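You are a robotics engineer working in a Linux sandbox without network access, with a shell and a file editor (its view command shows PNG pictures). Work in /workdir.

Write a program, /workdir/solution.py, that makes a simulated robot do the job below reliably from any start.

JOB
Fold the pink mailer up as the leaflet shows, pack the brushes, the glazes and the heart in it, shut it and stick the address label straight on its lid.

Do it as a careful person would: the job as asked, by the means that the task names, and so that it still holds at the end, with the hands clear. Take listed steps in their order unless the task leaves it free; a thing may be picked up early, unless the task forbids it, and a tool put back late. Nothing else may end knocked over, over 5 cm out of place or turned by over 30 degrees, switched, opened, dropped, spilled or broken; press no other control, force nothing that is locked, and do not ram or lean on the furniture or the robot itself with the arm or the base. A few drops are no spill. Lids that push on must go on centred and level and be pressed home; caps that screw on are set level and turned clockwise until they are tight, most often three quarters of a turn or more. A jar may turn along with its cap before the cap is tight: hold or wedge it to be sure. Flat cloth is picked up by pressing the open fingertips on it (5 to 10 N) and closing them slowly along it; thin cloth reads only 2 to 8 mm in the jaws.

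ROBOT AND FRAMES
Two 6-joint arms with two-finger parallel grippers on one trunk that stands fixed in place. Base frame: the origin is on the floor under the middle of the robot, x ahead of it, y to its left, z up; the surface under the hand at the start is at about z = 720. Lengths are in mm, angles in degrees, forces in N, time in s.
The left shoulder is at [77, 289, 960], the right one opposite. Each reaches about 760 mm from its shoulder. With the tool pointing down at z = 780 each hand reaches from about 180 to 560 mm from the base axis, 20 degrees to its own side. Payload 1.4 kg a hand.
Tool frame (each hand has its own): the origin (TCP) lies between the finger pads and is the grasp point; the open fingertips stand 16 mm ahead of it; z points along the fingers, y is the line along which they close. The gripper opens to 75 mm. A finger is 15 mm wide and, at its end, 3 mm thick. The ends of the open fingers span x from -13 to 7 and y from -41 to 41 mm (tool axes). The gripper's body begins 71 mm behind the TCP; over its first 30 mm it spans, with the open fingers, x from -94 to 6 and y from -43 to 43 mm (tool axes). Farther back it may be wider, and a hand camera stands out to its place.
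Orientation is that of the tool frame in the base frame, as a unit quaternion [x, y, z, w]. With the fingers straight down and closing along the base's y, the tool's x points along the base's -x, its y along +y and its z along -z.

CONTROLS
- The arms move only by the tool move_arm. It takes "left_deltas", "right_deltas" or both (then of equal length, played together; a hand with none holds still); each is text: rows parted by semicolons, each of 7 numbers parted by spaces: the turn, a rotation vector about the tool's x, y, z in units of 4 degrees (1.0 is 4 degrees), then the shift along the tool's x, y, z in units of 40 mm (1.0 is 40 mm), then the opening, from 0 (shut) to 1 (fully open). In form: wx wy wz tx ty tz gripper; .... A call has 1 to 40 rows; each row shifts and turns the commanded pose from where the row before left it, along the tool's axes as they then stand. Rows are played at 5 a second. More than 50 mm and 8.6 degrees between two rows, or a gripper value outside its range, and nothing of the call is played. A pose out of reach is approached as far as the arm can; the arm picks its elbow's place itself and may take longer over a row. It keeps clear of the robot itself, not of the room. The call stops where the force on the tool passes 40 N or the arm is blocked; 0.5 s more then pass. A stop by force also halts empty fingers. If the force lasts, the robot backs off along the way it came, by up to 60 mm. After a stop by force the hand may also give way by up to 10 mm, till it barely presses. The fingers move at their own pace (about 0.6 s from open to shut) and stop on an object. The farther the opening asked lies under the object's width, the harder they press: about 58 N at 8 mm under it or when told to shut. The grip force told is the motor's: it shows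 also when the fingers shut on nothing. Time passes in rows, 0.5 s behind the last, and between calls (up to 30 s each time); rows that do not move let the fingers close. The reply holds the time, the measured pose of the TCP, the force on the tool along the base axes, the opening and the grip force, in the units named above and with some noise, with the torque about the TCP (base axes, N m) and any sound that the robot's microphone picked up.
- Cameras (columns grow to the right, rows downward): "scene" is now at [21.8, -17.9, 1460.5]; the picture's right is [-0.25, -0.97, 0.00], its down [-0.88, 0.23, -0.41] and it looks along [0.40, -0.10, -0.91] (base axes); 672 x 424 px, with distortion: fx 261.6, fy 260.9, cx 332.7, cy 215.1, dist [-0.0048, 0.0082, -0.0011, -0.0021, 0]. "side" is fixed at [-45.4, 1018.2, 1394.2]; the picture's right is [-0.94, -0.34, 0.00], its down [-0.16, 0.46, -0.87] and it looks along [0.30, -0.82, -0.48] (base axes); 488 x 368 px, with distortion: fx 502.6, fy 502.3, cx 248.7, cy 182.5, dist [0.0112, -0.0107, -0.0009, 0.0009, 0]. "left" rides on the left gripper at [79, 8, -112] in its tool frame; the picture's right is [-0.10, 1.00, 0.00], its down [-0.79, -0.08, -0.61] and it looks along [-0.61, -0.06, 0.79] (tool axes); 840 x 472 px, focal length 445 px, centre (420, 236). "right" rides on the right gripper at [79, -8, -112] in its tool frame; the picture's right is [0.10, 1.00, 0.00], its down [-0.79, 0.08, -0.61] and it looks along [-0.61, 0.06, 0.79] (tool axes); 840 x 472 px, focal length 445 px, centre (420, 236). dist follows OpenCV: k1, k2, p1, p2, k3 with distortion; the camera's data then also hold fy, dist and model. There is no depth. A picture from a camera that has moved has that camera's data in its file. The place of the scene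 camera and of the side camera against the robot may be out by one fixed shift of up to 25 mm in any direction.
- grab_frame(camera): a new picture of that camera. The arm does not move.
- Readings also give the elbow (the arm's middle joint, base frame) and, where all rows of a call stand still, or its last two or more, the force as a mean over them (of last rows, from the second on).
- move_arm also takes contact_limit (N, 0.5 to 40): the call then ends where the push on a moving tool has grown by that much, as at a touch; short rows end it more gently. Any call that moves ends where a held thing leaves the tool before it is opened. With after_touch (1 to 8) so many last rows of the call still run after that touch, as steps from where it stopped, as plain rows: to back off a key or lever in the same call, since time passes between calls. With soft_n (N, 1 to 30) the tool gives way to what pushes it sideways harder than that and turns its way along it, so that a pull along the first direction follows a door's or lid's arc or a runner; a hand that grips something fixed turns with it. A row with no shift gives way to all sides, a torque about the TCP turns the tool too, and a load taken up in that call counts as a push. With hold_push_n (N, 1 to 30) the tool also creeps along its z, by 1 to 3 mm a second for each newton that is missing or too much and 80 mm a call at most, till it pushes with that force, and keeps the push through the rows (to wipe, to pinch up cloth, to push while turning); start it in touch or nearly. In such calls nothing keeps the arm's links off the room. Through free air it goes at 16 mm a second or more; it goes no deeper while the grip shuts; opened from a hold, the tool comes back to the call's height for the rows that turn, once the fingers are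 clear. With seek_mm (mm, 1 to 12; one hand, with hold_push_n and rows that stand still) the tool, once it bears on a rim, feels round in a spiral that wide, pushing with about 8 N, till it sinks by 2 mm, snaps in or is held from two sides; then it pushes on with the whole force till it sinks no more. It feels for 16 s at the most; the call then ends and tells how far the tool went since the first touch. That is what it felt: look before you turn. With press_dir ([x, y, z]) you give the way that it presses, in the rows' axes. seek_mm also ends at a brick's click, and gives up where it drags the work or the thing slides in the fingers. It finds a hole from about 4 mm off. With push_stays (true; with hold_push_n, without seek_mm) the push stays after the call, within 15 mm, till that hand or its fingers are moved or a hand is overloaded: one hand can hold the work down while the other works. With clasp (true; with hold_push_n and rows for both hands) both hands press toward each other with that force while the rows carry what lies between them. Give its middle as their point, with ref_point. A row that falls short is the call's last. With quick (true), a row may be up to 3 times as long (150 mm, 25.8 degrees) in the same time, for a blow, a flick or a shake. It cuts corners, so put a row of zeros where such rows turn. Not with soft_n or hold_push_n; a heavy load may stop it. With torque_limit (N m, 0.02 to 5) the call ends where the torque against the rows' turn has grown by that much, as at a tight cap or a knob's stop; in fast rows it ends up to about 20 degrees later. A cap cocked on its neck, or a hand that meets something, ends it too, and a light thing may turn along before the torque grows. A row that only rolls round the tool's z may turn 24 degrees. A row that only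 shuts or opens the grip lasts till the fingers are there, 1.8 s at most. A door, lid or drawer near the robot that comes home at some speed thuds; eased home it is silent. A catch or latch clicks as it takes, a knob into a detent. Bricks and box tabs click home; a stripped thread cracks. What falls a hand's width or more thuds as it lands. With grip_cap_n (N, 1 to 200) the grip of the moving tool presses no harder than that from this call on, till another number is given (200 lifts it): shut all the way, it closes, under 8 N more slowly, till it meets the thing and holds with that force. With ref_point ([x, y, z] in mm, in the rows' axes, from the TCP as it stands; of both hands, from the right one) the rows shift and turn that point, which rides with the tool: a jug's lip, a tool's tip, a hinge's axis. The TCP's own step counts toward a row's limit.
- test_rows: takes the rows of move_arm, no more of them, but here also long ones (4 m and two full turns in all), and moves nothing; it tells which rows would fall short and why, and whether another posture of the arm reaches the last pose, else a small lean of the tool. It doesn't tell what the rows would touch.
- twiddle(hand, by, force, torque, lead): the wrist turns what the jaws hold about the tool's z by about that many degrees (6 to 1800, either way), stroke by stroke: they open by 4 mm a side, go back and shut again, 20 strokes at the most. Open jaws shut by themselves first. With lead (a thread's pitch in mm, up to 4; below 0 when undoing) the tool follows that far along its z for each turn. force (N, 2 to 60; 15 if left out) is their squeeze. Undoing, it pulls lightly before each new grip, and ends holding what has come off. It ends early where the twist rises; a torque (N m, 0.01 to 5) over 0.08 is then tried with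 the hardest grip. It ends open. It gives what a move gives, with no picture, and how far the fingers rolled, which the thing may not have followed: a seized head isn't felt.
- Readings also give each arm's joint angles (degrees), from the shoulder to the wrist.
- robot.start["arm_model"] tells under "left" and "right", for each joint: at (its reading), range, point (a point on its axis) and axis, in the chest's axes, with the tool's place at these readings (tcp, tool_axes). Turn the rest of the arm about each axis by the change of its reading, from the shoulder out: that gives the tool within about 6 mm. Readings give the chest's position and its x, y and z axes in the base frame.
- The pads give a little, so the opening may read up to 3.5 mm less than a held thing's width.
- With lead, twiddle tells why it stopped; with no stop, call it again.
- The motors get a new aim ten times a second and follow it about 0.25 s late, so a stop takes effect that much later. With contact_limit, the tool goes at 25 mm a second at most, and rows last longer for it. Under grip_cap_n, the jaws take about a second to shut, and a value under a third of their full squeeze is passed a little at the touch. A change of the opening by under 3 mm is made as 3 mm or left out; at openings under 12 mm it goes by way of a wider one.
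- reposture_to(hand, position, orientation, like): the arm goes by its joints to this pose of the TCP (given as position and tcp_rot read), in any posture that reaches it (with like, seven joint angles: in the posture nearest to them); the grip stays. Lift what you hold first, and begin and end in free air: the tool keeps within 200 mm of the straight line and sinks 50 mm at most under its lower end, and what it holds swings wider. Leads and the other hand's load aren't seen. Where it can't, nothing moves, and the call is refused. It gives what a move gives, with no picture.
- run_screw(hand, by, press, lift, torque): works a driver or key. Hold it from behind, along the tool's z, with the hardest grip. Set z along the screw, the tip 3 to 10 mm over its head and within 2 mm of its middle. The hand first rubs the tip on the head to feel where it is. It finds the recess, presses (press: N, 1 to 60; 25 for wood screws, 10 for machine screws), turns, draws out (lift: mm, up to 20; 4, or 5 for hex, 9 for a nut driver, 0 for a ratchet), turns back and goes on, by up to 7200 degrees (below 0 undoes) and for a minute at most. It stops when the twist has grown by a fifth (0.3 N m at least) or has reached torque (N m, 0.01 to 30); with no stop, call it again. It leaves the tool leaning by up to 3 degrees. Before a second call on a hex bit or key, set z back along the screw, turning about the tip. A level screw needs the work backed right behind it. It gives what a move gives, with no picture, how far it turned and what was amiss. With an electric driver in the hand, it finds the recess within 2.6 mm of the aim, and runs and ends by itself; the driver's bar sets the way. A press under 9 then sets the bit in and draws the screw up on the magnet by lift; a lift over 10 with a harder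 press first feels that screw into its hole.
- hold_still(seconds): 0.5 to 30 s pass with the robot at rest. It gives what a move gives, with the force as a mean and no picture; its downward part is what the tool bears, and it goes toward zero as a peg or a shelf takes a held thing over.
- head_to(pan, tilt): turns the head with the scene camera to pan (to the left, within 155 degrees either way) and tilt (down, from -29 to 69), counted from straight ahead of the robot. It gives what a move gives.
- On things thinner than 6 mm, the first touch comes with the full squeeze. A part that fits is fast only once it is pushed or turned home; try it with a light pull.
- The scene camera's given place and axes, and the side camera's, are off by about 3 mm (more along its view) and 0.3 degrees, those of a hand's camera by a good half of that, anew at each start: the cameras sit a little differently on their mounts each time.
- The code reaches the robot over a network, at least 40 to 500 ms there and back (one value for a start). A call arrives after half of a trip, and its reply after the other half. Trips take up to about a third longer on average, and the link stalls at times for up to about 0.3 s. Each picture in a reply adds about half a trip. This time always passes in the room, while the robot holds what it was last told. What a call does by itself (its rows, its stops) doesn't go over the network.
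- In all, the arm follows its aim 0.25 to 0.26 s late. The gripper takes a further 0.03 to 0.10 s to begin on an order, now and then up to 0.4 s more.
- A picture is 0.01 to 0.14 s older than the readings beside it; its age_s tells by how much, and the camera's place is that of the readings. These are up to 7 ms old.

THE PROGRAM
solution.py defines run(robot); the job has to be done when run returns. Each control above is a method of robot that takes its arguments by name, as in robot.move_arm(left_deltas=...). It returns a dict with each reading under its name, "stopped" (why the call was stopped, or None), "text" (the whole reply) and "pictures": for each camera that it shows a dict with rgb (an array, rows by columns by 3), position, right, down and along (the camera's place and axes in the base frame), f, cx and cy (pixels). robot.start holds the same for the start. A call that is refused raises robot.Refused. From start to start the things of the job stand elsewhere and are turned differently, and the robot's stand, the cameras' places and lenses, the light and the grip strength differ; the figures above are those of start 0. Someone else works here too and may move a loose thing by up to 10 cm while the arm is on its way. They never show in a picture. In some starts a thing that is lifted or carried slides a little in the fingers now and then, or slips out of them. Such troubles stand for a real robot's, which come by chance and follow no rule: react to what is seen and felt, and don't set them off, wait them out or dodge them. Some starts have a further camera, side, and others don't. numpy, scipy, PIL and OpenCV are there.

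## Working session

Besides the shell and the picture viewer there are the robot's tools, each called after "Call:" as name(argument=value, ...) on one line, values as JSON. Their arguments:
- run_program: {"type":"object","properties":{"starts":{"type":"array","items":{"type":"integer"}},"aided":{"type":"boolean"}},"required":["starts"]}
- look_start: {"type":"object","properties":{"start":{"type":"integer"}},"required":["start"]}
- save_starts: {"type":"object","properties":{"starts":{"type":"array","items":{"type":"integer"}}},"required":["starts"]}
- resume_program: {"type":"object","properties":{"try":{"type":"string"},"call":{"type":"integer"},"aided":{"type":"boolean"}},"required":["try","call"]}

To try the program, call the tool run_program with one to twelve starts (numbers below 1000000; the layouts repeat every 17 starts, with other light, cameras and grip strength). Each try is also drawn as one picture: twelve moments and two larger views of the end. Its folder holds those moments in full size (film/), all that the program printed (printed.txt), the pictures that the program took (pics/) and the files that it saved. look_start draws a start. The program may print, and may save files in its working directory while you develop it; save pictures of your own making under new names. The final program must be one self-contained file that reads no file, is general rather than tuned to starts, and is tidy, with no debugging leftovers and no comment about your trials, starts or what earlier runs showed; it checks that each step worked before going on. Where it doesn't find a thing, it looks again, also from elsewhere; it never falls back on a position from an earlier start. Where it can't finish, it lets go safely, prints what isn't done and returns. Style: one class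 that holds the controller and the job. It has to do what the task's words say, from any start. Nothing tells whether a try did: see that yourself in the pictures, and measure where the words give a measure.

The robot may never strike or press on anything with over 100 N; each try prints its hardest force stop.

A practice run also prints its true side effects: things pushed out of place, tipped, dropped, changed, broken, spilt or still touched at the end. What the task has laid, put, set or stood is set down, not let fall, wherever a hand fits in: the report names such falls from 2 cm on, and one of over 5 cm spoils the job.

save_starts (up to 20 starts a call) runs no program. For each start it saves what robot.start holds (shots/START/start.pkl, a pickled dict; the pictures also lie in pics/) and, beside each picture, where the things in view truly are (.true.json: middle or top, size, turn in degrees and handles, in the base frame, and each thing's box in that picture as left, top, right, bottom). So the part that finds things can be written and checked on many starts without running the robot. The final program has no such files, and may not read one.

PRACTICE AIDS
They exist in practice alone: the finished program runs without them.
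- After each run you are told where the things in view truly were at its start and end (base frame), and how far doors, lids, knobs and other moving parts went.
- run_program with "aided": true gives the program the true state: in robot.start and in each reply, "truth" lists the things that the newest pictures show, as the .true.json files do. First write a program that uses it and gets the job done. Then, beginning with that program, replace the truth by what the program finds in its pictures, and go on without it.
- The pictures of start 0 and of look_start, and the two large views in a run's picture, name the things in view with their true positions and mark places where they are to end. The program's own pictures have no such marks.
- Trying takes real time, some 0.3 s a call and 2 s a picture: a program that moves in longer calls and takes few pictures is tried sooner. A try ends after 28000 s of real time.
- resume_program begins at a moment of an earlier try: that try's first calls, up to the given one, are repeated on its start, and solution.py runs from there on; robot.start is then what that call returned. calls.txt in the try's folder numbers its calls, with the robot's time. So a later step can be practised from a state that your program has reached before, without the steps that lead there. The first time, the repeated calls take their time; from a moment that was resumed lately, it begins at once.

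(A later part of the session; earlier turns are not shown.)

```bash
cd /workdir; cat dev/c5_fold.py
```

```text
    # ------------------------------------------------------------ folding

    def crease(self, name, folds=None):
        """The true frame of a crease, as it is fixed in the parent panel."""
        return self.box() @ panel_poses({**self.angles(), **(folds or {})})[PANELS[name][0]] @ crease_frame(name)

    @staticmethod
    def straddle(grip, inset, roll, opening):
        """The pose with one fingertip on the card, `inset` inside a crease, and the other one out over the panel."""
        R = ry(grip.lean) @ DOWN @ rz(180 * (grip.flip > 0))
        lowest = min(apply(pose(R=R), [(7, 0, TIP), (-4, 0, TIP)]), key=lambda p: p[2])
        foot = [grip.along, -inset, CARD / 2 + 2.5 * np.sin(np.radians(roll))]
        return grip.frame @ pose(foot, rx(roll)) @ pose(np.array([0, opening / 2, 0]) - lowest, R)

    def pry_grip(self, hand, name):
        """Where along a crease, and how tilted, a hand can pry a panel up."""
        corners = apply(inverse(crease_frame(name)), [(*p, 0) for p in PANELS[name][3]])
        width = corners[:, 1].max()
        edge = corners[corners[:, 1] > width - 0.5, 0]
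        ends = (edge.min() + 12, edge.max() - 12)
        if name == 'front':
            ends = (25, ends[1]) if hand == 'left' else (ends[0], -25)
        frame = self.crease(name)

        def grip(along, lean, flip, roll):
            return SimpleNamespace(hand=hand, name=name, frame=frame, width=width, along=along, lean=lean, flip=flip, roll=roll)

        def plan(*values):
            g = grip(*values)
            poses = [self.straddle(g, 5, roll, 75) for roll in (0, g.roll / 2, g.roll)]
            return [pose([0, 0, 65]) @ poses[0], *poses]

        def merit(along, *_):
            return (apply(frame, [along, width + 8, 0])[0] - self.edge) / 8

        own = [name] + [child for child in CREASES if PANELS[child][0] == name]
        ranges = [(ends[0], np.mean(ends), ends[1]), (-40, 0, 40), (-1, 0, 1), (38 if name == 'front' else 32, 44, 44)]
        return grip(*self.choose(hand, plan, ranges, [dict(opening=75, touch='all', ignore=own)] * 4, merit))

    def finger(self, grip, which):
        """Where the pinning (1) or the working (-1) fingertip is, in the frame of the crease."""
        y = which * (1 if grip.flip > 0 else -1) * self.arms[grip.hand].opening / 2
        return apply(inverse(grip.frame) @ self.tool(grip.hand), [1.5, y, TIP])

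    def rock(self, grip, inset, rolls, gap, load=1.0, lift=0.0, **options):
        """Rolls the hand about the pinning fingertip. `load` is how far toward that finger the push bears."""
        self.arms[grip.hand].bearing = np.array([1.5, (1 if grip.flip > 0 else -1) * gap / 2 * load, TIP])
        path = [pose([0, 0, lift]) @ self.straddle(grip, inset, roll, gap) for roll in np.linspace(*rolls, 5)[1:]]
        self.move(grip.hand, *path, **options)

    def land(self, grip, inset, roll, gap):
        """Sets the pinning fingertip down lightly."""
        T = self.straddle(grip, inset, roll, gap)
        self.move(grip.hand, pose([0, 0, 5]) @ T, opening=gap, step=8, grip_cap_n=200)
        self.settle(grip.hand, tries=2)
        self.move(grip.hand, T, step=3)
        self.rock(grip, inset, (roll, roll), gap, 0, push=[0, 0, -4])

    def tip_up(self, grip, roll):
        """Rolls the hand, so that the working finger takes the edge along by friction. Returns whether it did."""
        arm = self.arms[grip.hand]
        gap, inset = arm.opening, -self.finger(grip, 1)[1]
        for further, pace in ((2, 0.35), (22, 2), (grip.roll, 4)):
            self.rock(grip, inset, (roll, further), gap, swing=pace)
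            roll, held = further, arm.opening > gap - 3 - 0.3 * further
            self.say('rolled', grip.hand)
            if not held:
                break
        else:
            self.take(self.robot.hold_still(seconds=1.5))
        self.rock(grip, inset, (roll, roll), 75, opening=75, push=[0, 0, 0])
        self.rock(grip, inset, (roll, 2), 75, lift=7)
        self.say('back', grip.hand)
        return held

    def pry(self, grip):
        """Lifts a panel that lies flat; the working finger feels its way to the edge first."""
        gap = min(grip.width + 10, 75)
        inset = gap - grip.width - 5
        self.land(grip, inset, -2.5, gap)
        self.rock(grip, inset + 9, (-2.5, -2.5), gap, 0, push=-2.5 * grip.frame[:3, 1] - [0, 0, 4])
        self.rock(grip, -self.finger(grip, 1)[1], (-2.5, -2.5), gap, 0.4, push=[0, 0, -16])
        self.move(grip.hand, opening=0, grip_cap_n=8)
        self.say('shut', grip.hand)
        grip.frame = grip.frame @ pose([0, self.finger(grip, -1)[1] - grip.width, 0])
        return self.tip_up(grip, -2.5)

    def heave(self, grip):
        """Closes the jaws on a slanting panel. Returns True if it slides up; if it sticks, it is tipped up further."""
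        arm = self.arms[grip.hand]
        self.land(grip, 8, 0, 75)
        self.rock(grip, 8, (0, 0), 75, push=[0, 0, -16])
        self.rock(grip, 8, (0, 0), 54, opening=44, ramp=True, step=2, grip_cap_n=10)
        self.move(grip.hand)
        self.say('heave', grip.hand)
        if arm.opening > 50:
            self.rock(grip, -self.finger(grip, 1)[1], (0, 0), arm.opening, opening=0, grip_cap_n=8)
            self.tip_up(grip, 0)
            return False
        self.rock(grip, 8, (0, 4), 10, opening=10, ramp=True, step=2, grip_cap_n=20)
        self.take(self.robot.hold_still(seconds=2))
        self.say('upright', grip.hand)
        self.rock(grip, 8, (4, 2), 75, opening=75, ramp=True, step=4, firm=False)
        self.rock(grip, 8, (2, 2), 75, lift=7, push=[0, 0, 0])
        return True

    def start_fold(self, grip, steep=False):
        """Breaks a crease with one hand, so that the panel stands off the table, a little or steeply."""
        hand, arm, angle = grip.hand, self.arms[grip.hand], self.angles()[grip.name]
        self.approach(hand, [pose([0, 0, 65]) @ self.straddle(grip, 5, 0, 75)], 75)
        grip.frame = self.crease(grip.name)
        if angle < 9:
            angle = 18 if any(self.pry(grip) for _ in range(3)) else 4
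        if steep and angle > 9:
            angle = 48 if any(self.heave(grip) for _ in range(4)) else 25
        arm.bearing = np.array([1.5, 0, TIP])
        self.move(hand, pose([0, 0, 60]) @ arm.goal, step=10, grip_cap_n=200)
        self.loosen(4, 1.5)
        self.expect({grip.name: angle}, 4)
        self.say('pried', hand)
        if angle < 9:
            raise Failed(f'the {grip.name} does not come off the table')

    def lift_inner_wall(self, hand):
        grip = self.pry_grip(hand, hand + ' inner')
        yield
        self.start_fold(grip)
        self.rest(hand)

    def raise_front(self, hand):
        grip = self.pry_grip(hand, 'front')
        yield
        self.start_fold(grip, steep=True)
        self.rest(hand)
        self.watch('front')

    def overfold_front(self, hand):
        """Takes the front wall deep between the jaws and bends it inward as far as it goes."""
        frame = self.crease('front')

        def plan(along, lean, flip):
            T = self.standing(ry(lean) @ DOWN @ rz(180 * (flip > 0)), np.array([along, 0, 9]))
            aside = pose([0, 33, 0]) @ T
            return [frame @ pose([0, 0, 60]) @ aside, frame @ aside, *[frame @ pose(R=rx(a)) @ T for a in (0, 24, 49, 24, -10)]]

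        stages = [dict(opening=75)] + [dict(opening=75, touch='card')]
        stages += [dict(opening=CARD, touch='card', folds={'front': 90 + a}, ignore=['front']) for a in (0, 24, 49, 24, -10)]
        path = plan(*self.choose(hand, plan, [(-65, -30 * SIDE[hand], 65), (-40, 0, 40), (-1, 0, 1)], stages))
        yield
        path = self.approach(hand, path, 75)
        self.move(hand, path[1], step=8)
        self.settle(hand, tries=2)
        self.move(hand, path[2], opening=8, ramp=True, step=3)
        self.move(hand, opening=0)
        self.say('pinched', hand)
        if not 0.6 < self.arms[hand].opening < 6:
            raise Failed('the fingers missed the front wall')
        self.move(hand, *path[3:5], push=[0, 0, -6], swing=3)
        self.take(self.robot.hold_still(seconds=4))
        self.say('over', hand)
        self.move(hand, *path[5:], push=[0, 0, 0])
        self.move(hand, opening=30, firm=False)
        self.move(hand, pose([0, 0, 70]) @ path[-1], step=10, firm=False)
        self.expect({'front': 77}, 4)
        self.rest(hand)
        self.watch('front')

    def floor_hold(self, hand, states, avoid, span, force=14, opening=60):
        """Plans how open fingers press the floor down, clear of the panels in these states and of the other hand."""
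        def plan(x, y, heading, lean):
            T = self.standing(rz(heading) @ tilted(lean, 0, 0), apply(self.box(), [x, y, CARD]))
            return [pose([0, 0, 30]) @ T] + [T] * len(states)

        s = SIDE[hand]
        ranges = [np.sort(np.multiply(span, s)), (-35, 0, 35), (-150, 50 * s, 150), (-45, 10, 55)]
        stages = [dict(opening=opening, folds=states[0])] + [dict(opening=opening, touch='all', folds=s) for s in states]
        path = plan(*self.choose(hand, plan, ranges, stages, avoid=avoid))
        return SimpleNamespace(hand=hand, path=path[:2], opening=opening, force=force)

    def wall_hold(self, hand, states, avoid):
        """Plans how shut fingertips hold the tray down on top of a side wall, out of the lid's way."""
        s = SIDE[hand]

        def plan(along, lean):
            T = self.box() @ pose([s * 95, along, 65.5], ry(s * lean) @ rz(90) @ DOWN) @ pose([-1.5, s * 1.5, -TIP])
            return [pose([0, 0, 30]) @ T] + [T] * len(states)

        stages = [dict(opening=0, touch='card')] + [dict(opening=0, touch='card', folds=s, ignore=WALL[hand]) for s in states]
        path = plan(*self.choose(hand, plan, [(-35, -10, 20), (28, 42, 58)], stages, avoid=avoid))
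        return SimpleNamespace(hand=hand, path=path[:2], opening=0, force=11)

    def hold(self, holder):
        above, T = self.shifted(holder.path)
        self.go(holder.hand, above, holder.opening)
        if holder.opening == 0:
            self.move(holder.hand, pose([0, 0, 4]) @ T, step=8)
            self.settle(holder.hand)
        self.move(holder.hand, T, step=6)
        self.move(holder.hand, push=[0, 0, -holder.force])
        self.say('holds', holder.hand)

    @staticmethod
    def standing(R, point):
        """The pose in which the lowest corner of the fingertips is on a point."""
        return pose(point - min(apply(pose(R=R), [(7, 0, TIP), (-4, 0, TIP)]), key=lambda p: p[2]), R)

    def let_go(self, hand):
        self.move(hand, push=[0, 0, 0])
        self.move(hand, pose([0, 0, 30]) @ self.arms[hand].goal, step=10)
        self.rest(hand)

    def contact(self, name, state, stretch, depth=16, upper=False):
        """Where a panel can be pushed: under a stretch of its edge, with the fingertips up to `depth` from it."""
        frame = self.box() @ panel_poses({**self.angles(), **state})[name]
        R = frame[:3, :3] @ crease_frame(name)[:3, :3]
        return SimpleNamespace(name=name, state=state, depth=depth, out=R[:, 1], way=R[:, 2] * (-1 if upper else 1),
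                               ends=apply(frame, [(*p, CARD * upper) for p in stretch]))

    @staticmethod
    def touching(contact, share, R):
        """The pose in which the shut fingers, turned by R, touch a panel at a contact."""
        p = (SHUT_TIP - [1.5, 0, TIP]) @ R.T
        out, high = p @ contact.out, p @ contact.way
        edge = [1 - share, share] @ contact.ends
        lag = 14 if contact.way[2] < 0.5 else np.clip(edge[2] - TABLE - 6, 3, 14)
        depth = out[high > lag].min(initial=contact.depth)
        tip = edge - depth * contact.out - high[out <= depth + 1e-6].max(initial=0) * contact.way
        return pose(tip - R @ [1.5, 0, TIP] - np.clip(10 - depth, 0, 5) * contact.out, R)

    @staticmethod
    def steepness(contact, R):
        """The angle at which the side of the shut fingers, turned by R, runs under the edge of a panel."""
        p = (SHUT_TIP - [1.5, 0, TIP]) @ R.T
        return np.degrees(np.arctan2((p @ contact.out)[p @ contact.way > 14].min(initial=99), 14))

    def push_path(self, hand, contacts, liked, lean):
        """The shut fingers push through these contacts and then give way again.

        `liked` are their first and last tilts. They must `lean` under a low panel, or its edge would lock on them.
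        """
        angles = [contact.state[contact.name] for contact in contacts]
        parts = np.interp(angles, (55, angles[-1]), (0, 1))

        def turns(twist, more, *tilts):
            return [tilted(*[1 - part, part] @ np.reshape(tilts, (2, 2)), twist + part * more) for part in parts]

        def plan(share, *values):
            poses = [self.touching(contact, share, R) for contact, R in zip(contacts, turns(*values))]
            near = pose(7 * contacts[0].out - contacts[0].way) @ poses[0]
            off = pose(-30 * contacts[-1].way) @ poses[-1]
            return [near @ pose([0, 0, -35]), near, *poses, off, off @ pose([0, 0, -35])]

        def merit(_, *values):
            return min([1 + (self.steepness(contact, R) - min(angle + lean, 50 + lean)) / 18
                        for contact, R, angle in zip(contacts, turns(*values), angles) if angle < 100], default=1)

        ranges = [(0, 0.5, 1), (-200, 30 * SIDE[hand], 200), (-90, 0, 90)]
        ranges += [(-65, v, 65) for x, y in liked for v in self.box()[:2, :2] @ [x, y]]
        stages = [dict(opening=0, touch='card', folds=c.state, ignore=[c.name]) for c in (*contacts[:1] * 2, *contacts, *contacts[-1:] * 2)]
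        return plan(*self.choose(hand, plan, ranges, stages, merit))

    def fold_back_ear(self, hand):
        """Pries a back ear up, and pushes it far over while the other hand holds the floor down."""
        s, name = SIDE[hand], hand + ' back ear'
        begun, stretch = self.angles()[name], [(s * 150, 76), (s * 150, 94)]
        grip = self.pry_grip(hand, name) if begun < 9 else None
        states = [{name: angle} for angle in (max(begun, 18), *[a for a in (35, 60, 90, 120, 145, 168) if a > begun + 8])]
        path = self.push_path(hand, [self.contact(name, state, stretch) for state in states], [(-35 * s, 0), (0, 0)], 12)
        holder = self.floor_hold(OTHER[hand], states[::2], self.occupied(hand, path, 0), (-20, 50, 70), 20)
        yield
        if grip:
            self.start_fold(grip)
        path = self.approach(hand, path, 0)
        self.hold(holder)
        self.move(hand, path[1], step=6)
        self.settle(hand, tries=1)
        self.say('near', hand)
        for state, T in zip(states, path[2:-2]):
            contact = self.contact(name, state, stretch)
            slope = np.degrees(np.arcsin(np.clip(-T[:3, 2] @ contact.out, -1, 1)))
            bite = 4.0 * np.clip((70 - slope) / 30, 0, 1) * (state[name] < 70)
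            self.move(hand, T, push=contact.way * spring(name, state[name]) / 45 - bite * contact.out, step=8)
            self.say('push %d' % state[name], hand)
        self.move(hand, push=contact.way * 8)
        self.take(self.robot.hold_still(seconds=2))
        self.say('pressed', hand)
        self.move(hand, *path[-2:], push=[0, 0, 0], step=8)
        self.expect({name: 97}, 4)
        self.rest(hand)
        self.let_go(holder.hand)
        self.watch(name)

    def pinch_path(self, hand, name, states, ignore=(), before=None):
        """The poses in which the fingers come down over a panel, take it by its faces and lead it through these states."""
        before = before or {}
        frames = [state.get('box', self.box()) @ panel_poses({**self.angles(), **state})[name] for state in (before, *states)]

        def plan(u, v, angle, flip, askew, tipped):
            pads = pose([u, v, CARD / 2], rz(angle) @ ry(90) @ rz(90 if flip > 0 else -90))
            tool = pose([2, 0, 10 - TIP])
            over = frames[0] @ pads @ nudge([0, 0, 0, tipped, 0, askew]) @ tool
            return [over @ pose([0, 0, -45]), over] + [frame @ pads @ tool for frame in frames[1:]]

        stages = [dict(opening=PINCH, folds=before)] * 2 + [
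            dict(opening=CARD, touch='card', folds=state, ignore=[name, *ignore]) for state in states]
        return plan(*self.choose(hand, plan, [*self.pads(hand, name), (-1, 0, 1), (-40, 0, 40), (-20, 0, 20)], stages))

    @staticmethod
    def pads(hand, name):
        """The ranges of place and direction, in the flat blank, in which the fingers can take a panel."""
        s = SIDE.get(name.split()[0], SIDE[hand])
        across, along, heading = {
            'back ear': ((133, 136, 139), (88, 96, 103), np.multiply((-30, 15, 70), s) + 90 + 90 * s),
            'front ear': ((130, 136, 140), (-108, -104, -100), (40, 90, 140)),
            'front': ((25, 45, 55), (-114, -110, -106), (50, 90, 130)),
            'flap': ((-20, 35, 58), (276, 282, 286), (-125, -90, -55))}[name.split(maxsplit=1)[-1]]
        return np.sort(np.multiply(across, s)), along, np.sort(heading)

    def pinch(self, hand, name, path):
        """Takes a panel between the fingers, from the first pose of a path on."""
        self.move(hand, path[1], step=8)
        self.move(hand, path[2], opening=10, ramp=True, step=4, swing=6)
        self.settle(hand, tries=1)
        self.move(hand, opening=0)
        self.say('pinched', hand)
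        if not 0.6 < self.arms[hand].opening < 6:
            raise Failed(f'the fingers missed the {name}')

    def unpinch(self, hand):
        self.move(hand, opening=24, push=[0, 0, 0], firm=False)
        self.move(hand, self.arms[hand].goal @ pose([0, 0, -45]), step=10, firm=False)

    def swing(self, hand, name, states, rests):
        """Bends a front ear or the flap far round by its faces, and back to about where it will rest."""
        path = self.pinch_path(hand, name, states, ['front'] * ('ear' in name))
        avoid, holder = self.occupied(hand, path, PINCH), None
        if name == 'flap':
            holder = self.wall_hold(OTHER[hand], states[::3], avoid)
        elif not self.carrier:
            holder = self.floor_hold(OTHER[hand], states[::2], avoid, (0, 90, 160))
        yield
        path = self.approach(hand, path, PINCH)
        if holder:
            self.hold(holder)
        self.pinch(hand, name, path)
        for state, T in zip(states[1:], path[3:]):
            self.move(hand, T, step=8, swing=6)
            self.say('swing %d' % state[name], hand)
            if state[name] == max(other[name] for other in states):
                self.take(self.robot.hold_still(seconds=4))
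        self.unpinch(hand)
        self.expect(rests, 5)
        self.rest(hand)
        if holder:
            self.let_go(holder.hand)
        self.watch(name)

    def fold_front_ear(self, hand):
        name, front = hand + ' front ear', self.angles()['front']
        angles = [a for a in (35, 70, 100, 130) if a > self.angles()[name] - 25]
        return self.swing(hand, name, [{name: a, 'front': max(front, 86)} for a in (*angles, 162, 125, 92)], {name: 90})

    def handles(self):
        """The hands, and the standing panels, by which the mailer can be dragged."""
        folds = self.angles()
        if self.carrier:
            return [(self.carrier, None)]
        if max(folds['left outer'], folds['right outer']) > 80:
            return [(hand, 'front') for hand in HANDS if folds['lid'] < 30]
        return [(hand, side + ' back ear') for hand, side in (('right', 'right'), ('left', 'left'), ('right', 'left'), ('left', 'right'))
                if folds[side + ' back ear'] > 70]

    def drag(self, place, hand, name):
        """Slides the mailer to a place by a standing panel or, without one, by what the hand holds already."""
        arm, start = self.arms[hand], self.box()
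        boxes = [blend(start, self.box(place), share) for share in np.linspace(0, 1, 4)]
        if name:
            path = self.pinch_path(hand, name, [{'box': box} for box in boxes])
        else:
            path = [box @ inverse(start) @ arm.goal for box in boxes[:1] * 2 + boxes]
        yield
        push = arm.push
        if name:
            path = self.approach(hand, path, PINCH)
            self.pinch(hand, name, path)
        self.move(hand, push=[0, 0, 0])
        self.move(hand, *path[3:], step=10, swing=3)
        self.settle(hand)
        self.x[BOX] += place - [*start[:2, 3], np.degrees(np.arctan2(start[1, 0], start[0, 0]))]
        self.say('dragged', hand)
        if name:
            self.unpinch(hand)
            self.rest(hand)
        else:
            self.move(hand, push=push)
        self.loosen(4, 2)
        self.watch()

    def raise_back(self, hand):
        """Raises the back wall by one of its ears, in two goes, and keeps hold of that ear.

        The wall stays a little short of upright, so that a side wall can pass in front of the lid's wing.
        """
        name, begun = hand + ' back ear', self.angles()['back']
        goes = [(begun, 64), (28, 88)] if begun < 22 else [(begun, 88)]
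        paths = [self.pinch_path(hand, name, [{'back': a, name: 92} for a in np.linspace(*go, 5)], before={'back': go[0]})
                 for go in goes]
        holder = self.floor_hold(OTHER[hand], [{}, {'back': 45}, {'back': 90}],
                                 self.occupied(hand, [T for path in paths for T in path], PINCH), (110, 150, 165), 10)
        yield self.occupied(hand, paths[-1][-1:], CARD)
        for k, path in enumerate(paths):
            path = self.approach(hand, path, PINCH)
            if k == 0:
                self.hold(holder)
            self.pinch(hand, name, path)
            self.move(hand, *path[3:], push=[0, 0, -2], step=6)
            self.say('raised', hand)
            if k < len(paths) - 1:
                self.move(hand, path[5], path[4], step=6)
                self.unpinch(hand)
                self.expect({'back': 26, name: 93}, 4)
        self.expect({'back': 84, name: 92}, 3)
        self.carrier, self.arms[hand].retreat = hand, path[5:2:-1]
        self.let_go(holder.hand)
        self.watch('back')

    def astride(self, hand, along, height, lean, flip=-1):
        """The pose with one finger on each side of a rolled side wall, leaning toward the front."""
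        s = SIDE[hand]
        R = ry(s * lean) @ DOWN @ rz(180 * (s * flip < 0))
        return self.crease(hand + ' outer') @ pose([-s * along, -3.5, height], R) @ pose([-1.5, 0, -TIP])

    def roll_plan(self, hand, avoid):
        """One finger curls a side wall over its ears; the other one then backs the outer wall."""
        outer, top, inner = WALL[hand][:3]
        frame, s = self.crease(outer), SIDE[hand]
        # The angles of the three creases, and how far from its crease the finger bears on the inner wall.
        curl = np.maximum([(0, 0, 0, 45), (20, 8, 22, 45), (42, 16, 26, 45), (65, 16, 32, 44), (84, 18, 38, 42),
                           (84, 28, 62, 36), (86, 32, 90, 32), (89, 35, 114, 30), (90, 55, 123, 28)],
                          [*(self.angles()[name] for name in (outer, top, inner)), 0])
        states = [{outer: a, top: b, inner: c, 'back': 86} for a, b, c, _ in curl]
        contacts = [self.contact(inner, state, [(229.3 * s, 50 * s), (229.3 * s, -50 * s)]) for state in states]
        spots = [apply(inverse(frame), c.ends.mean(0) - (61 - row[3]) * c.out) for c, row in zip(contacts, curl)]

        def layout(first_along, lean, last_lean, roll, most):
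            for k, (_, y, z) in enumerate(spots):
                wall = CARD / 2 + 38 / np.tan(np.radians(max(curl[k][0], 1)))
                tilt = [roll, (2 * roll + most) / 3, (roll + 2 * most) / 3, most, most][k] if k < 5 else min(
                    most, np.degrees(np.arctan2(max(z - 42, 0), wall - y)))
                gap = (0, 0, 40, 70)[k] if k < 4 else min(75, (wall - y) / np.cos(np.radians(tilt)))
                R = rx(-tilt) @ ry(s * np.interp(k, (0, 5), (lean, last_lean))) @ DOWN @ rz(180 * (s > 0))
                along = -s * np.interp(k, (0, 4), (first_along, 26))
                tip = pose([along, y, z], R) @ pose([-1.5, 0, -TIP])
                if k < 3:
                    tip = inverse(frame) @ self.touching(contacts[k], 0.5 + along / 100, frame[:3, :3] @ R)
                yield frame @ pose(rx(-tilt)[:, 1] * gap / 2) @ tip, gap

        def plan(*values):
            poses = [T for T, _ in layout(*values)]
            near = pose(8 * contacts[0].out) @ poses[0]
            return [near @ pose([0, 0, -35]), near, *poses, self.astride(hand, 28, 10, 47)]

        stages = [dict(opening=gap, touch='card', folds=state, ignore=WALL[hand]) for state, gap in zip(
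            [states[0]] * 2 + states, (0, 0, 0, 0, 40, 70, 66, 52, 38, 25, 10))]
        stages.append(dict(opening=13, touch='card', folds=states[-1], ignore=[*WALL[hand], 'front']))
        ranges = [(-10, 20, 30), (-30, 10, 45), (15, 38, 48), (15, 45, 52), (50, 58, 62)]
        values = self.choose(hand, plan, ranges, stages, avoid=avoid)
        return plan(*values), [gap for _, gap in layout(*values)], contacts

    def roll(self, hand):
        """Rolls a side wall over its ears till its tabs click. That hand then takes over holding the mailer."""
        other, first = OTHER[hand], len(self.unrolled()) == 2
        raising = self.raise_back(other) if first else iter([None])
        path, gaps, contacts = self.roll_plan(hand, next(raising))
        holder = None if first or self.carrier else self.wall_hold(other, [{}], self.occupied(hand, path, 50))
        yield
        next(raising, None)
        path = self.approach(hand, path, 0)
        if holder:
            self.hold(holder)
        self.move(hand, path[1], step=6)
        self.settle(hand, tries=1)
        for k, (T, gap, contact) in enumerate(zip(path[2:], gaps, contacts)):
            push = contact.way * (0.5, 1, 1, 0.5, 0.3, 2, 3, 2.5, 1)[k] - contact.out * (2, 1, 0, 0, 0, 0, 0, 0, 0)[k]
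            self.move(hand, T, opening=gap * (k < 8), ramp=True, push=push, step=7, firm=False)
            self.say('roll %d' % k, hand)
            if k < 5 and np.linalg.norm(self.miss(hand)) > 20:
                break
            if first and k == 6:
                crease = self.crease('back')
                self.move(other, crease @ pose(R=rx(7)) @ inverse(crease) @ self.arms[other].goal, step=3)
                self.say('upright', other)
        self.take(self.robot.hold_still(seconds=0.5))
        self.say('squeezed', hand)
        if not (4 < self.arms[hand].opening < 22 and self.seat(hand)):
            self.expect({hand + ' outer': 35, hand + ' top': 15, hand + ' inner': 70}, 10)
            raise Failed(f'the tabs of the {hand} wall do not click')
        self.expect({name: 90 for name in WALL[hand]}, 1.5)
        self.expect({'front': 89, 'back': 89}, 1.5)
        self.move(hand, opening=0, push=[0, 0, -12], firm=False)
        self.arms[other].retreat = []
        self.withdraw(other)
        self.carrier = hand

    def withdraw(self, hand):
        """Takes a hand off whatever it holds or presses, and away. What it carries is set down first."""
        arm = self.arms[hand]
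        if arm.retreat:
            self.move(hand, *arm.retreat, push=[0, 0, 0], step=6, firm=False)
            self.expect({'back': 40}, 5)
        if len(arm.cargo) and arm.opening > 15:
            depth = apply(arm.goal, [0, 0, TIP])[2] - TABLE
            self.move(hand, pose([0, 0, -depth]) @ arm.goal, step=5, firm=False, contact_limit=8)
        self.move(hand, opening=min(75, arm.opening + 22), push=[0, 0, 0], firm=False, grip_cap_n=200)
        arm.bearing, arm.cargo, arm.retreat = np.array([1.5, 0, TIP]), np.zeros((0, 4)), []
        self.carrier = None if self.carrier == hand else self.carrier
        ways = [pose([0, 0, up]) @ arm.goal @ pose([0, 0, -back])
                for back, up in ((0, 0), (55, 0), (45, 30), (20, 55), (0, 70), (90, 0), (70, 50), (30, 90), (0, 120))]
        q, margin = self.true_joints(hand, np.array(ways))
        room = np.minimum(self.clearance(hand, q, arm.grip * 75), margin / 3)
        self.move(hand, ways[np.minimum(room, 1.5).argmax()], step=10, firm=False)
        self.rest(hand)

    def seat(self, hand):
        """Slides down over a rolled wall, presses its ridge with the body of the hand and kneads the tabs home."""
        arm, clicks, after = self.arms[hand], 0, 2
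        self.move(hand, opening=15, firm=False)
        self.move(hand, self.astride(hand, 26, 22, 45), push=[0, 0, -6], step=4, swing=2, firm=False)
        self.say('mid', hand)
        self.move(hand, self.astride(hand, 28, 10, 47), step=3, firm=False)
        self.say('deep', hand)
        arm.bearing = np.array([6, 0, -55.0])
        self.move(hand, push=[0, 0, -16], firm=False)
        self.say('pressed', hand)
        for force in np.minimum(np.arange(25, 39), 32):
            more = np.clip(force - np.linalg.norm(arm.force), -6, 8) * (not clicks)
            for opening, push in ((13, arm.push - [0, 0, 0.8 * more]), (0, None)):
                self.move(hand, opening=opening, push=push, firm=False)
                clicks += self.reply['text'].count('click')
                self.say('knead', hand)
            after -= clicks > 0
            if after < 0:
                break
        return clicks > 0
```

```bash
cd /workdir; cat dev/c1_arm.py dev/c3_move.py dev/harness.py dev/c9_job.py
```

```text
class Packer:
    """The controller of the two arms, and the job."""

    def __init__(self, robot):
        self.robot = robot
        self.random = np.random.default_rng(0)
        self.things, self.places = {}, {}   # the solids to keep clear of, and the poses of things' tops
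        self.edge = 0.0                     # x of the table's near edge
        self.carrier = None                 # the hand that has the mailer in its jaws
        self.labelled = None                # how far off its place the label was seen on the lid
        self.planned = np.eye(4)            # the mailer's pose for which the present step was planned
        self.room, self.least = 9.0, 0.1    # the least room in the plans made so far, and the least that will do
        self.arms = {hand: self.read_model(robot.start, hand) for hand in HANDS}
        self.take(robot.start)
        self.x = np.zeros(STATES)
        spread = np.zeros(STATES)
        spread[ERRORS['scene']] = SCENE_SPREAD
        for hand in HANDS:
            spread[ERRORS[hand]] = ARM_SPREAD
        self.P = np.diag(np.maximum(spread, 0.01) ** 2)
        for hand, arm in self.arms.items():
            arm.grip = min(1.0, arm.opening / 75)
            self.resync(hand)

    # ------------------------------------------------------------ kinematics

    @staticmethod
    def read_model(start, hand):
        """The arm's measures, from its joints as they stand when all of them read zero."""
        model, used = start['arm_model'][hand], [0, 1, 3, 4, 5, 6]
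        T, p = pose(start['chest position']), []
        for i in used:
            p.append(apply(T, model['point'][i]))
            T = T @ about(np.array(model['point'][i]), turn(unit(model['axis'][i]) * -model['at'][i]))
        tcp, fore = apply(T, model['tcp']), p[3] - p[2]
        return SimpleNamespace(
            limits=np.array(model['range'])[used], base=np.r_[p[0][:2], p[1][2]],
            links=np.array([p[1][0] - p[0][0], p[2][2] - p[1][2], np.linalg.norm(fore), p[5][2] - p[3][2]]),
            bend=np.arctan2(-fore[0], fore[2]), wrist=np.array([p[5][0] - tcp[0], 0, -abs(tcp[1] - p[4][1])]),
            q=None, way=np.zeros(6), cargo=np.zeros((0, 4)), retreat=[])

    def take(self, reply):
        """Keeps the readings of a reply."""
        self.reply = reply
        for hand, arm in self.arms.items():
            q = np.array(reply[hand + '_joint angles'])[[0, 1, 3, 4, 5, 6]]
            if arm.q is not None:
                arm.way = np.where(np.abs(q - arm.q) > 0.25, np.sign(q - arm.q), arm.way)
            arm.q = q
            arm.read = pose(reply[hand + '_position'], Rotation.from_quat(reply[hand + '_tcp_rot']).as_matrix())
            arm.opening = reply[hand + '_opening']
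            arm.force = np.array(reply[hand + '_contact_force'])

    def chain(self, hand, q):
        """The tool's pose and the joints' places and axes, for one or many sets of joint angles."""
        arm, s = self.arms[hand], SIDE[hand]
        a = np.moveaxis(np.radians(q), -1, 0)[..., None]
        up, sin, cos = np.array([0, 0, 1.0]), np.sin(a), np.cos(a)
        out, side = cos[0] * [1, 0, 0] + sin[0] * [0, s, 0], cos[0] * [0, s, 0] - sin[0] * [1, 0, 0]
        points = [arm.base + 0 * out, arm.base + arm.links[0] * out]
        for length, pitch in zip(arm.links[1:], (a[1], a[1] + a[2] - arm.bend, a[1] + a[2] + a[3])):
            link, across = np.sin(pitch) * out + np.cos(pitch) * up, np.cos(pitch) * out - np.sin(pitch) * up
            points.append(points[-1] + length * link)
        z = sin[4] * link + cos[4] * side
        x = cos[5] * across - sin[5] * (cos[4] * link - sin[4] * side)
        T = np.zeros(z.shape[:-1] + (4, 4))
        T[..., :3, :3] = np.stack([x, np.cross(z, x), z], -1)
        T[..., :3, 3], T[..., 3, 3] = points[-1] - T[..., :3, :3] @ arm.wrist, 1
        return T, np.stack(points + points[-1:], -2), s * np.stack([up + 0 * z, side, side, side, across, z], -2)

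    def solve(self, hand, T):
        """Joint angles for one or many poses, and how many degrees are left to the nearest limit."""
        arm, mirror = self.arms[hand], np.array([1, SIDE[hand], 1])
        w = (T[..., :3, 3] + T[..., :3, :3] @ arm.wrist - arm.base) * mirror
        q1 = np.arctan2(w[..., 1], w[..., 0])
        (xo, xs, xu), (zo, zs, zu) = [
            (v[..., 0] * np.cos(q1) + v[..., 1] * np.sin(q1), v[..., 1] * np.cos(q1) - v[..., 0] * np.sin(q1), v[..., 2])
            for v in (T[..., :3, 0] * mirror, T[..., :3, 2] * mirror)]
        q5, pitch = np.arccos(np.clip(zs, -1, 1)), np.arctan2(zo, zu) % (2 * np.pi)
        sin, cos = np.sin(pitch), np.cos(pitch)
        q6 = np.arctan2(xs * np.sin(q5) - (xo * sin + xu * cos) * zs, xo * cos - xu * sin)
        offset, upper, fore, last = arm.links
        r, h = np.hypot(w[..., 0], w[..., 1]) - offset - last * sin, w[..., 2] - last * cos
        span = (r * r + h * h - upper ** 2 - fore ** 2) / (2 * upper * fore)
        elbow = np.arccos(np.clip(span, -1, 1))
        q2 = np.arctan2(r, h) - np.arctan2(fore * np.sin(elbow), upper + fore * np.cos(elbow))
        q = np.degrees(np.stack([q1, q2, elbow + arm.bend, pitch - q2 - elbow - arm.bend, q5, q6], -1))
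        margin = np.minimum(q - arm.limits[:, 0], arm.limits[:, 1] - q).min(-1)
        return q, np.minimum(margin, (0.97 - span) * 100)

    def load(self, hand, q):
        """Roughly the torques of the arm's own weight about its joints, in N m."""
        T, p, axes = self.chain(hand, q)
        torque = np.zeros(6)
        for centre, mass, last in (((p[1] + p[2]) / 2, 1.4, 2), ((p[2] + p[3]) / 2, 1.0, 3),
                                   (p[4] - 40 * SIDE[hand] * axes[4], 0.8, 4), (apply(T, [-44, 0, -100]), 0.7, 6)):
            moment = np.cross(centre - p[:last], [0, 0, -0.00981 * mass])
            torque[:last] += (moment * axes[:last]).sum(1)
        return torque - [0, 10, 5, 0.5, 0, 0]

    def flaws(self, hand, errors, load, way=0.0):
        """How the arm's base truly stands, and what the joints truly have beyond their readings."""
        sag = load * [0, 0.035 + errors[17], 0, 0.7 + errors[18], 0.4 + errors[19], 0]
        play = way * np.array([0.11, 0.03, 0, 0.01, 0.05, 0.04])
        tilt = turn([errors[9] - 0.35 * SIDE[hand], errors[10] - 1.0, 0])
        return pose(errors[6:9]) @ about(self.arms[hand].base - [0, 0, 41], tilt), errors[:6] + sag - play

    def offset(self, hand, q, errors=None, way=0.0, load=None):
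        """The motion that leads from where the tool is read to where it truly is."""
        base, more = self.flaws(hand, self.x[ERRORS[hand]] if errors is None else errors,
                                self.load(hand, q) if load is None else load, way)
        true, read = self.chain(hand, np.array([q + more, q]))[0]
        return base @ true @ inverse(read)

    def tool(self, hand):
        """The best estimate of where the tool truly is."""
        arm = self.arms[hand]
        return self.offset(hand, arm.q, way=arm.way) @ arm.read

    def joints_for(self, hand, goal):
        """Joint readings at which the tool truly is at the goal, and the margin to the limits."""
        errors = self.x[ERRORS[hand]]
        q, margin = self.solve(hand, inverse(self.flaws(hand, errors, np.zeros(6))[0]) @ goal)
        q = q - self.flaws(hand, errors, self.load(hand, q - errors[:6]))[1]
        return q, self.solve(hand, self.chain(hand, q)[0])[1] if margin > -3 else margin

    # ------------------------------------------------------------ motion

    def resync(self, hand):
        """Takes the place where the arm stands as its aim."""
        arm = self.arms[hand]
        arm.command, arm.goal, arm.aim = arm.read, self.tool(hand), arm.q.copy()
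        arm.trim, arm.drag, arm.push, arm.bearing = np.zeros(6), np.zeros(6), np.zeros(3), np.array([1.5, 0, TIP])

    def realign(self, hand):
        """In free air a hand stands where it is told to: if it does not, a stop has shifted the commanded pose."""
        arm = self.arms[hand]
        if np.linalg.norm(apply(self.chain(hand, arm.aim)[0], [0, 0, TIP]) - apply(arm.read, [0, 0, TIP])) > 9:
            self.note('realign', hand, self.miss(hand))
            arm.command, arm.aim, arm.trim = self.chain(hand, arm.q + arm.drag * FRICTION)[0], arm.q, np.zeros(6)
            self.drive({hand: [self.joints_for(hand, arm.goal)[0]]}, pushes={hand: np.zeros(3)})

    def command_for(self, hand, q, push):
        """The pose to command so that the joints come to q and the fingertips push with a force."""
        arm = self.arms[hand]
        arm.drag = np.clip(arm.drag + (q - arm.aim) * 4, -1, 1)
        arm.aim, arm.push = q, push
        T, points, axes = self.chain(hand, q)
        torque = (np.cross(apply(T, arm.bearing) - points, push) * axes).sum(1) / 1000
        return self.chain(hand, q + arm.trim + arm.drag * FRICTION + np.degrees(torque / STIFFNESS))[0]

    def drive(self, aims, grips=None, pushes=None, ramp=False, **options):
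        """Leads the arms through lists of joint angles; all begin and end together."""
        count = max(max(len(qs), int(np.linalg.norm((pushes or {}).get(hand, 0) - self.arms[hand].push) / 3.5) * (hand in (pushes or {})))
                    for hand, qs in aims.items())
        commands, openings = {}, {}
        for hand, qs in aims.items():
            arm = self.arms[hand]
            qs = np.array([arm.aim, *qs])
            qs = np.array([np.interp(np.linspace(0, 1, count + 1), np.linspace(0, 1, len(qs)), q) for q in qs.T]).T
            push = np.linspace(arm.push, (pushes or {}).get(hand, arm.push), count + 1)
            commands[hand] = [self.command_for(hand, q, force) for q, force in zip(qs[1:], push[1:])]
            grip = (grips or {}).get(hand, arm.grip)
            openings[hand], arm.grip = np.linspace(arm.grip if ramp else grip, grip, count + 1)[1:], grip
        rows = {hand: [] for hand in aims}
        for k in range(count):
            parts = max(len(between(self.arms[hand].command, commands[hand][k], 45, 8)) for hand in aims)
            for hand in aims:
                arm = self.arms[hand]
                for part in range(parts, 0, -1):
                    command = blend(arm.command, commands[hand][k], 1 / part)
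                    D, arm.command = inverse(arm.command) @ command, command
                    row = (*rotvec(D[:3, :3]) / 4, *D[:3, 3] / 40, openings[hand][k])
                    rows[hand].append(' '.join(f'{v:.5f}' for v in row))
        return all(self.send({hand: r[k:k + 40] for hand, r in rows.items()}, **options)
                   for k in range(0, len(next(iter(rows.values()))), 40))

    def send(self, rows, firm=True, **options):
        self.take(self.robot.move_arm(**{hand + '_deltas': '; '.join(r) for hand, r in rows.items()}, **options))
        short = np.array(re.findall(r'short by ([\d.]+) mm and ([\d.]+) deg', self.reply['text']), float).reshape(-1, 2)
        if self.reply['stopped'] or (short > (8, 6)).any():
            for hand in rows:
                self.resync(hand)
            if firm:
                raise Failed('an arm was stopped: ' + str(self.reply['stopped'] or 'out of reach'))
            return False
        return True

    def play(self, paths, grips=None, pushes=None, step=15.0, swing=4.0, **options):
        """Leads hands straight from pose to pose."""
        aims = {}
        for hand, path in paths.items():
            goals = [self.arms[hand].goal]
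            for T in path:
                goals += between(goals[-1], T, step, swing)
            aims[hand], margins = zip(*[self.joints_for(hand, T) for T in goals[1:]])
            if min(margins) < -6:
                raise Failed(f'the {hand} arm cannot reach {goals[-1][:3, 3].round()}')
            aims[hand] = np.clip(aims[hand], *(self.arms[hand].limits + [1.5, -1.5]).T)
        for hand, path in paths.items():
            self.arms[hand].goal = path[-1]
        return self.drive(aims, grips, pushes, **options)

    def move(self, hand, *path, opening=None, push=None, **options):
        """Moves one hand. Where card that springs out of the jaws cuts the move short, it is taken up again."""
        arm = self.arms[hand]
        path, push = path or [arm.goal], np.array(arm.push if push is None else push, float)
        for _ in range(4):
            if self.play({hand: path}, None if opening is None else {hand: opening / 75}, {hand: push}, **options):
                return True
            if 'left the tool' not in self.reply['text']:
                break
            path = path[-1:]
        return False

    def miss(self, hand):
        """How far the fingertips are from their goal, in the mailer's axes."""
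        return self.box()[:3, :3].T @ (apply(self.tool(hand), [0, 0, TIP]) - apply(self.arms[hand].goal, [0, 0, TIP]))

    def settle(self, *hands, within=1.0, tries=3):
        """Takes out what friction, sag and light loads leave between the hands and their goals."""
        for _ in range(tries):
            aims = {}
            for hand in hands:
                arm = self.arms[hand]
                if np.linalg.norm(self.miss(hand)) > within:
                    arm.aim = self.joints_for(hand, arm.goal)[0]
                    short = arm.aim - arm.q
                    turned = (np.abs(short) > 0.12) & (short * arm.drag < 0)
                    arm.trim = np.clip(arm.trim + np.where(turned, 0, short), -2.5, 2.5)
                    arm.drag = np.where(turned, np.sign(short), arm.drag)
                    aims[hand] = [arm.aim]
            if not aims:
                return
            self.drive(aims)

import pickle, os, glob, json, time as _time, traceback
np.set_printoptions(precision=1, suppress=True, linewidth=220)
SHORT = {'front wall': 'F', 'back wall': 'B', 'lid': 'L', 'tuck flap': 'T', 'left front ear': 'lfe', 'left back ear': 'lbe', 'right front ear': 'rfe', 'right back ear': 'rbe',
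         'left outer wall': 'lo', 'left wall top': 'lt', 'left inner wall': 'li', 'right outer wall': 'ro', 'right wall top': 'rt', 'right inner wall': 'ri', 'left lid wing': 'lw', 'right lid wing': 'rw'}
LONG = {'F': 'front', 'B': 'back', 'L': 'lid', 'T': 'flap', 'lfe': 'left front ear', 'lbe': 'left back ear', 'rfe': 'right front ear', 'rbe': 'right back ear', 'lo': 'left outer', 'lt': 'left top', 'li': 'left inner',
        'ro': 'right outer', 'rt': 'right top', 'ri': 'right inner', 'lw': 'left wing', 'rw': 'right wing'}
LOGFILE, MOST = [None], [5]
def log(*a):
    if LOGFILE[0] is None: LOGFILE[0] = open('log.txt', 'w')
    print(*a, file=LOGFILE[0], flush=True)
class Counter:
    def __init__(s, robot, n=0): s.r, s.n, s.start, s.Refused, s.truth, s.pics = robot, n, robot.start, robot.Refused, {}, 0
    def __getattr__(s, k):
        def f(**kw):
            r = getattr(s.r, k)(**kw); s.n += 1
            if r.get('truth'): s.truth.update({t['name']: t for t in r['truth']})
            if k != 'grab_frame' and k != 'test_rows':
                ex = [l for l in r['text'].split('\n') if l and not l.startswith(('left_', 'right_', 'chest', 'head', 'time', 'left joints', 'right joints'))]
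                ex = [l[:200] for l in ex if not l.startswith('stops so far')]
                if ex: log('  !%d' % s.n, ex)
            return r
        return f
class Dev(Packer):
    DATA, WHY, KEEP = [], 0, True
    def truth(self):
        T = self.robot.truth; out = []
        for k, v in SHORT.items():
            t = T.get('pink mailer ' + k)
            if t and abs(t['now']) > 1.5: out.append('%s%d' % (v, t['now']))
        m = T.get('pink mailer')
        return (('box%s y%d t%d ' % ([int(v) for v in m['centre']], m['yaw'], m['tilt'])) if m else '') + ' '.join(out)
    def belief(self):
        T = self.robot.truth; A = self.angles(); m = T.get('pink mailer')
        if not m: return 'est %s ' % self.x[:3] + ' '.join('%s%d' % (k, A[v]) for k, v in LONG.items() if abs(A[v]) > 1.5)
        off = ['%s%+d' % (v, A[LONG[v]] - T['pink mailer ' + k]['now']) for k, v in SHORT.items() if 'pink mailer ' + k in T and abs(A[LONG[v]] - T['pink mailer ' + k]['now']) > 4]
        return 'off %s ' % np.r_[self.x[:2] - m['centre'][:2], wrap(self.x[2] - m['yaw'])] + ' '.join(off)
    def say(self, tag, *hands):
        s = '#%d t%d %s ' % (self.robot.n, self.reply['time'], tag)
        for h in hands:
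            a = self.arms[h]; s += '%s miss%s F%s o%.0f ' % (h[0], self.miss(h), (self.box()[:3, :3].T @ a.force).round().astype(int), a.opening)
        t = self.truth().split(); old = getattr(self, 'told', []); self.told = t
        if not hands: log(s + '| ' + ' '.join(t), '|', self.belief(), self.goods()); return
        if t[:5] == old[:5]: t = t[5:]
        log(s + '| ' + ' '.join(w for w in t if w not in old[5:]))
    def mark(self, name):
        d = {k: v for k, v in self.__dict__.items() if k not in ('robot', 'reply')}
        pickle.dump((self.robot.n, self.reply['time'], d), open('ck_%s.pkl' % name, 'wb')); log('MARK', name, 'call', self.robot.n, 'time %d cpu %d' % (self.reply['time'], _time.process_time()))
    @classmethod
    def make(cls, robot, ck=None):
        if ck is None: return cls(Counter(robot))
        n, t, d = pickle.load(open(ck, 'rb')); j = cls.__new__(cls); j.__dict__.update(d); j.robot = Counter(robot, n); j.reply = robot.start
        for a in j.arms.values(): a.__dict__.setdefault('retreat', [])
        return j
    def recover(self, *a):
        self.troubles = getattr(self, 'troubles', 0) + 1
        if self.troubles > MOST[0]: raise KeyboardInterrupt
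        super().recover(*a)
    def note(self, *a): log(' ', *[np.array(v) if isinstance(v, (list, tuple)) else v for v in a])
    def tracked(self, cam, n, agree, x): log('  track', cam.name, n, '%.2f' % agree, 'moved', (x - self.x)[:3])
    def shot(self, name):
        cam = super().shot(name)
        if self.KEEP:
            Dev.DATA.append(dict(tag=self.robot.n, cam={k: v for k, v in cam.__dict__.items() if k not in ('rgb', 'light', 'pink', 'hidden', 'raw')}, png=cv2.imencode('.png', cam.raw)[1], x=self.x.copy(), P=self.P.copy(),
                                 truth=dict(self.robot.truth), q={h: self.arms[h].q for h in HANDS}, o={h: self.arms[h].opening for h in HANDS}, places=dict(self.places)))
        return cam
    def chosen(self, hand, plan, stages, avoid, room, v):
        if room < max(self.least, 0.5) and self.WHY: self.why(hand, plan(*v), stages, avoid, v, room)
    def why(self, hand, poses, stages, avoid, v, room):
        q, m = self.true_joints(hand, np.array(poses)); out = []
        for k, st in enumerate(stages):
            c = self.clearance(hand, q[k:k + 1], avoid=avoid, **st)[0]; s = '%d:' % k
            if m[k] < 6: s += ' lim%.0f %s' % (m[k], q[k].astype(int))
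            if c < 0.6:
                s += ' c%.1f' % c
                for n in [*PANELS, *self.things, 'plate']:
                    if self.clearance(hand, q[k:k + 1], avoid=avoid, **{**st, 'ignore': [*st.get('ignore', ()), n]})[0] > c + 0.01: s += ' ' + n; break
                else: s += ' arm' if self.clearance(hand, q[k:k + 1], avoid=np.array([[0, 0, 9e3, 1.]]), **st)[0] > c + 0.01 else ' table?'
            if len(s) > 3: out.append(s)
        log('    why', plan_name(), hand, np.array(v), 'room %.2f' % room, '; '.join(out)[:260])
    def goods(self):
        m = self.robot.truth.get('pink mailer')
        if not m: return ''
        B = inverse(pose([*m['centre'][:2], 720], rz(m['yaw'])))
        return '; '.join('%s %s y%d t%d' % (n[:3], apply(B, t['centre']), wrap(t['yaw'] - m['yaw']), t['tilt']) for n, t in self.robot.truth.items() if n in (*GOODS, 'address label') and np.abs(apply(B, t['centre'])[:2]).max() < 120)
    def lab(self, tag, hand):
        if not self.robot.truth: return
        self.shot(hand); t = self.robot.truth.get('address label'); T = self.tool(hand); I = inverse(T)
        log('#%d' % self.robot.n, tag, 'label', t['centre'], 'yaw', t['yaw'], 'tilt', t['tilt'], t['foot_top_z'], 'tip', apply(T, [1.5, 0, TIP]), 'o%.1f' % self.arms[hand].opening, self.goods())
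    def snap(self, *names):
        if self.KEEP: return [self.shot(n) for n in names]
    def done(self): pickle.dump(Dev.DATA, open('data.pkl', 'wb'))
def plan_name():
    return [f.name for f in traceback.extract_stack() if f.name not in ('why', 'chosen', 'choose', 'plan_name')][-1]
def where(e): return ' '.join('%s:%d' % (f.name, f.lineno) for f in traceback.extract_tb(e.__traceback__)[-5:])
def run(robot):
    j = Dev.make(robot, CK)
    try: experiment(j)
    except Failed as e:
        log('FAILED', e, where(e)); print('FAILED', e); j.snap('scene'); log(j.truth())
    except KeyboardInterrupt: print('too many troubles'); j.snap('scene')
    finally: j.done()

    # ------------------------------------------------------------ the job

    def recover(self, *creases):
        """Takes both hands away and sees how the mailer and these creases stand."""
        for hand in sorted(HANDS, key=lambda hand: hand == self.carrier):
            self.withdraw(hand)
        self.loosen(10, 5)
        self.watch(*creases)

    def until_done(self, what, todo, make_step, wish, creases=(), tries=6):
        """Repeats a step until `todo` no longer names any hands that it is left to."""
        for _ in range(tries):
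            if not todo():
                break
            try:
                self.perform(make_step, todo(), wish)
            except Failed as trouble:
                self.note('TROUBLE', what, trouble, where(trouble))
                self.recover(*creases)
            self.say('STEP ' + what)
        if todo():
            raise Failed(what + ' did not work')
        self.mark(what.replace(' ', '_'))

    def bend(self, panel, least, make_step, wish):
        """Repeats a step until a panel in the middle, or the two of its kind, stay bent by this much."""
        creases = {hand: panel if panel in PANELS else f'{hand} {panel}' for hand in HANDS}
        self.until_done(f'bending the {panel} by {least} degrees',
                        lambda: [hand for hand in HANDS if self.angles()[creases[hand]] < least],
                        make_step, wish, sorted(set(creases.values())))

    def unrolled(self):
        return [hand for hand in HANDS if self.angles()[hand + ' outer'] < 80]

    def fold_walls(self):
        """Rolls both side walls; one hand holds the mailer while the other one works."""
        for _ in range(6):
            todo = self.unrolled()
            if not todo:
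                break
            try:
                self.perform(self.roll, todo, 'first wall' if len(todo) == 2 else 'second wall')
            except Failed as trouble:
                self.note('TROUBLE walls', trouble, where(trouble))
                self.recover(*['back'] * (len(todo) == 2), *[f'{hand} {part}' for hand in todo for part in ('outer', 'inner')])
            self.say('STEP roll')
            self.mark('wall%d' % len(self.unrolled()))
        self.recover()
        if self.unrolled():
            raise Failed('rolling the side walls did not work')
        self.mark('tray')

    def fold(self):
        self.bend('back ear', 80, self.fold_back_ear, 'ear')
        self.bend('front', 38, self.raise_front, 'front')
        self.bend('front', 66, self.overfold_front, 'front')
        self.bend('front ear', 80, self.fold_front_ear, 'ear')
        self.bend('inner', 9, self.lift_inner_wall, 'side')
        self.fold_walls()
        self.bend('wing', 74, self.fold_wing, 'lid')
        self.bend('flap', 68, self.fold_flap, 'lid')

    def fill(self):
        for name in GOODS:
            self.until_done('packing the ' + name,
                            lambda: [] if self.packed(name) else ['left' if self.places[name][1, 3] > -60 else 'right'],
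                            lambda hand: self.pack(hand, name), 'lid')
            del self.things[name]
        self.rest(*HANDS)

    def shut(self):
        self.bend('lid', 80, self.shut_lid, 'lid')

    def label(self):
        self.until_done('sticking the label on', lambda: [] if self.labelled else ['right'], self.stick_label, 'lid', tries=3)
        if self.labelled[0] > 10 or self.labelled[1] > 5:
            print('The label is stuck %.0f mm and %.0f degrees off its place.' % self.labelled)

    def work(self):
        steps = [('find the things', self.survey), ('fold the mailer', self.fold), ('pack the goods', self.fill),
                 ('shut the lid', self.shut), ('stick the label on', self.label)]
        try:
            while steps:
                steps[0][1]()
                steps.pop(0)
        except (Failed, self.robot.Refused) as trouble:
            print(f'Stopped: {trouble}. Not done:', ', '.join(name for name, _ in steps))
            for hand in HANDS:
                with suppress(Failed, self.robot.Refused):
                    self.withdraw(hand)
        else:
            print('The mailer is folded, packed, shut and labelled.')


def run(robot):
    Packer(robot).work()
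```

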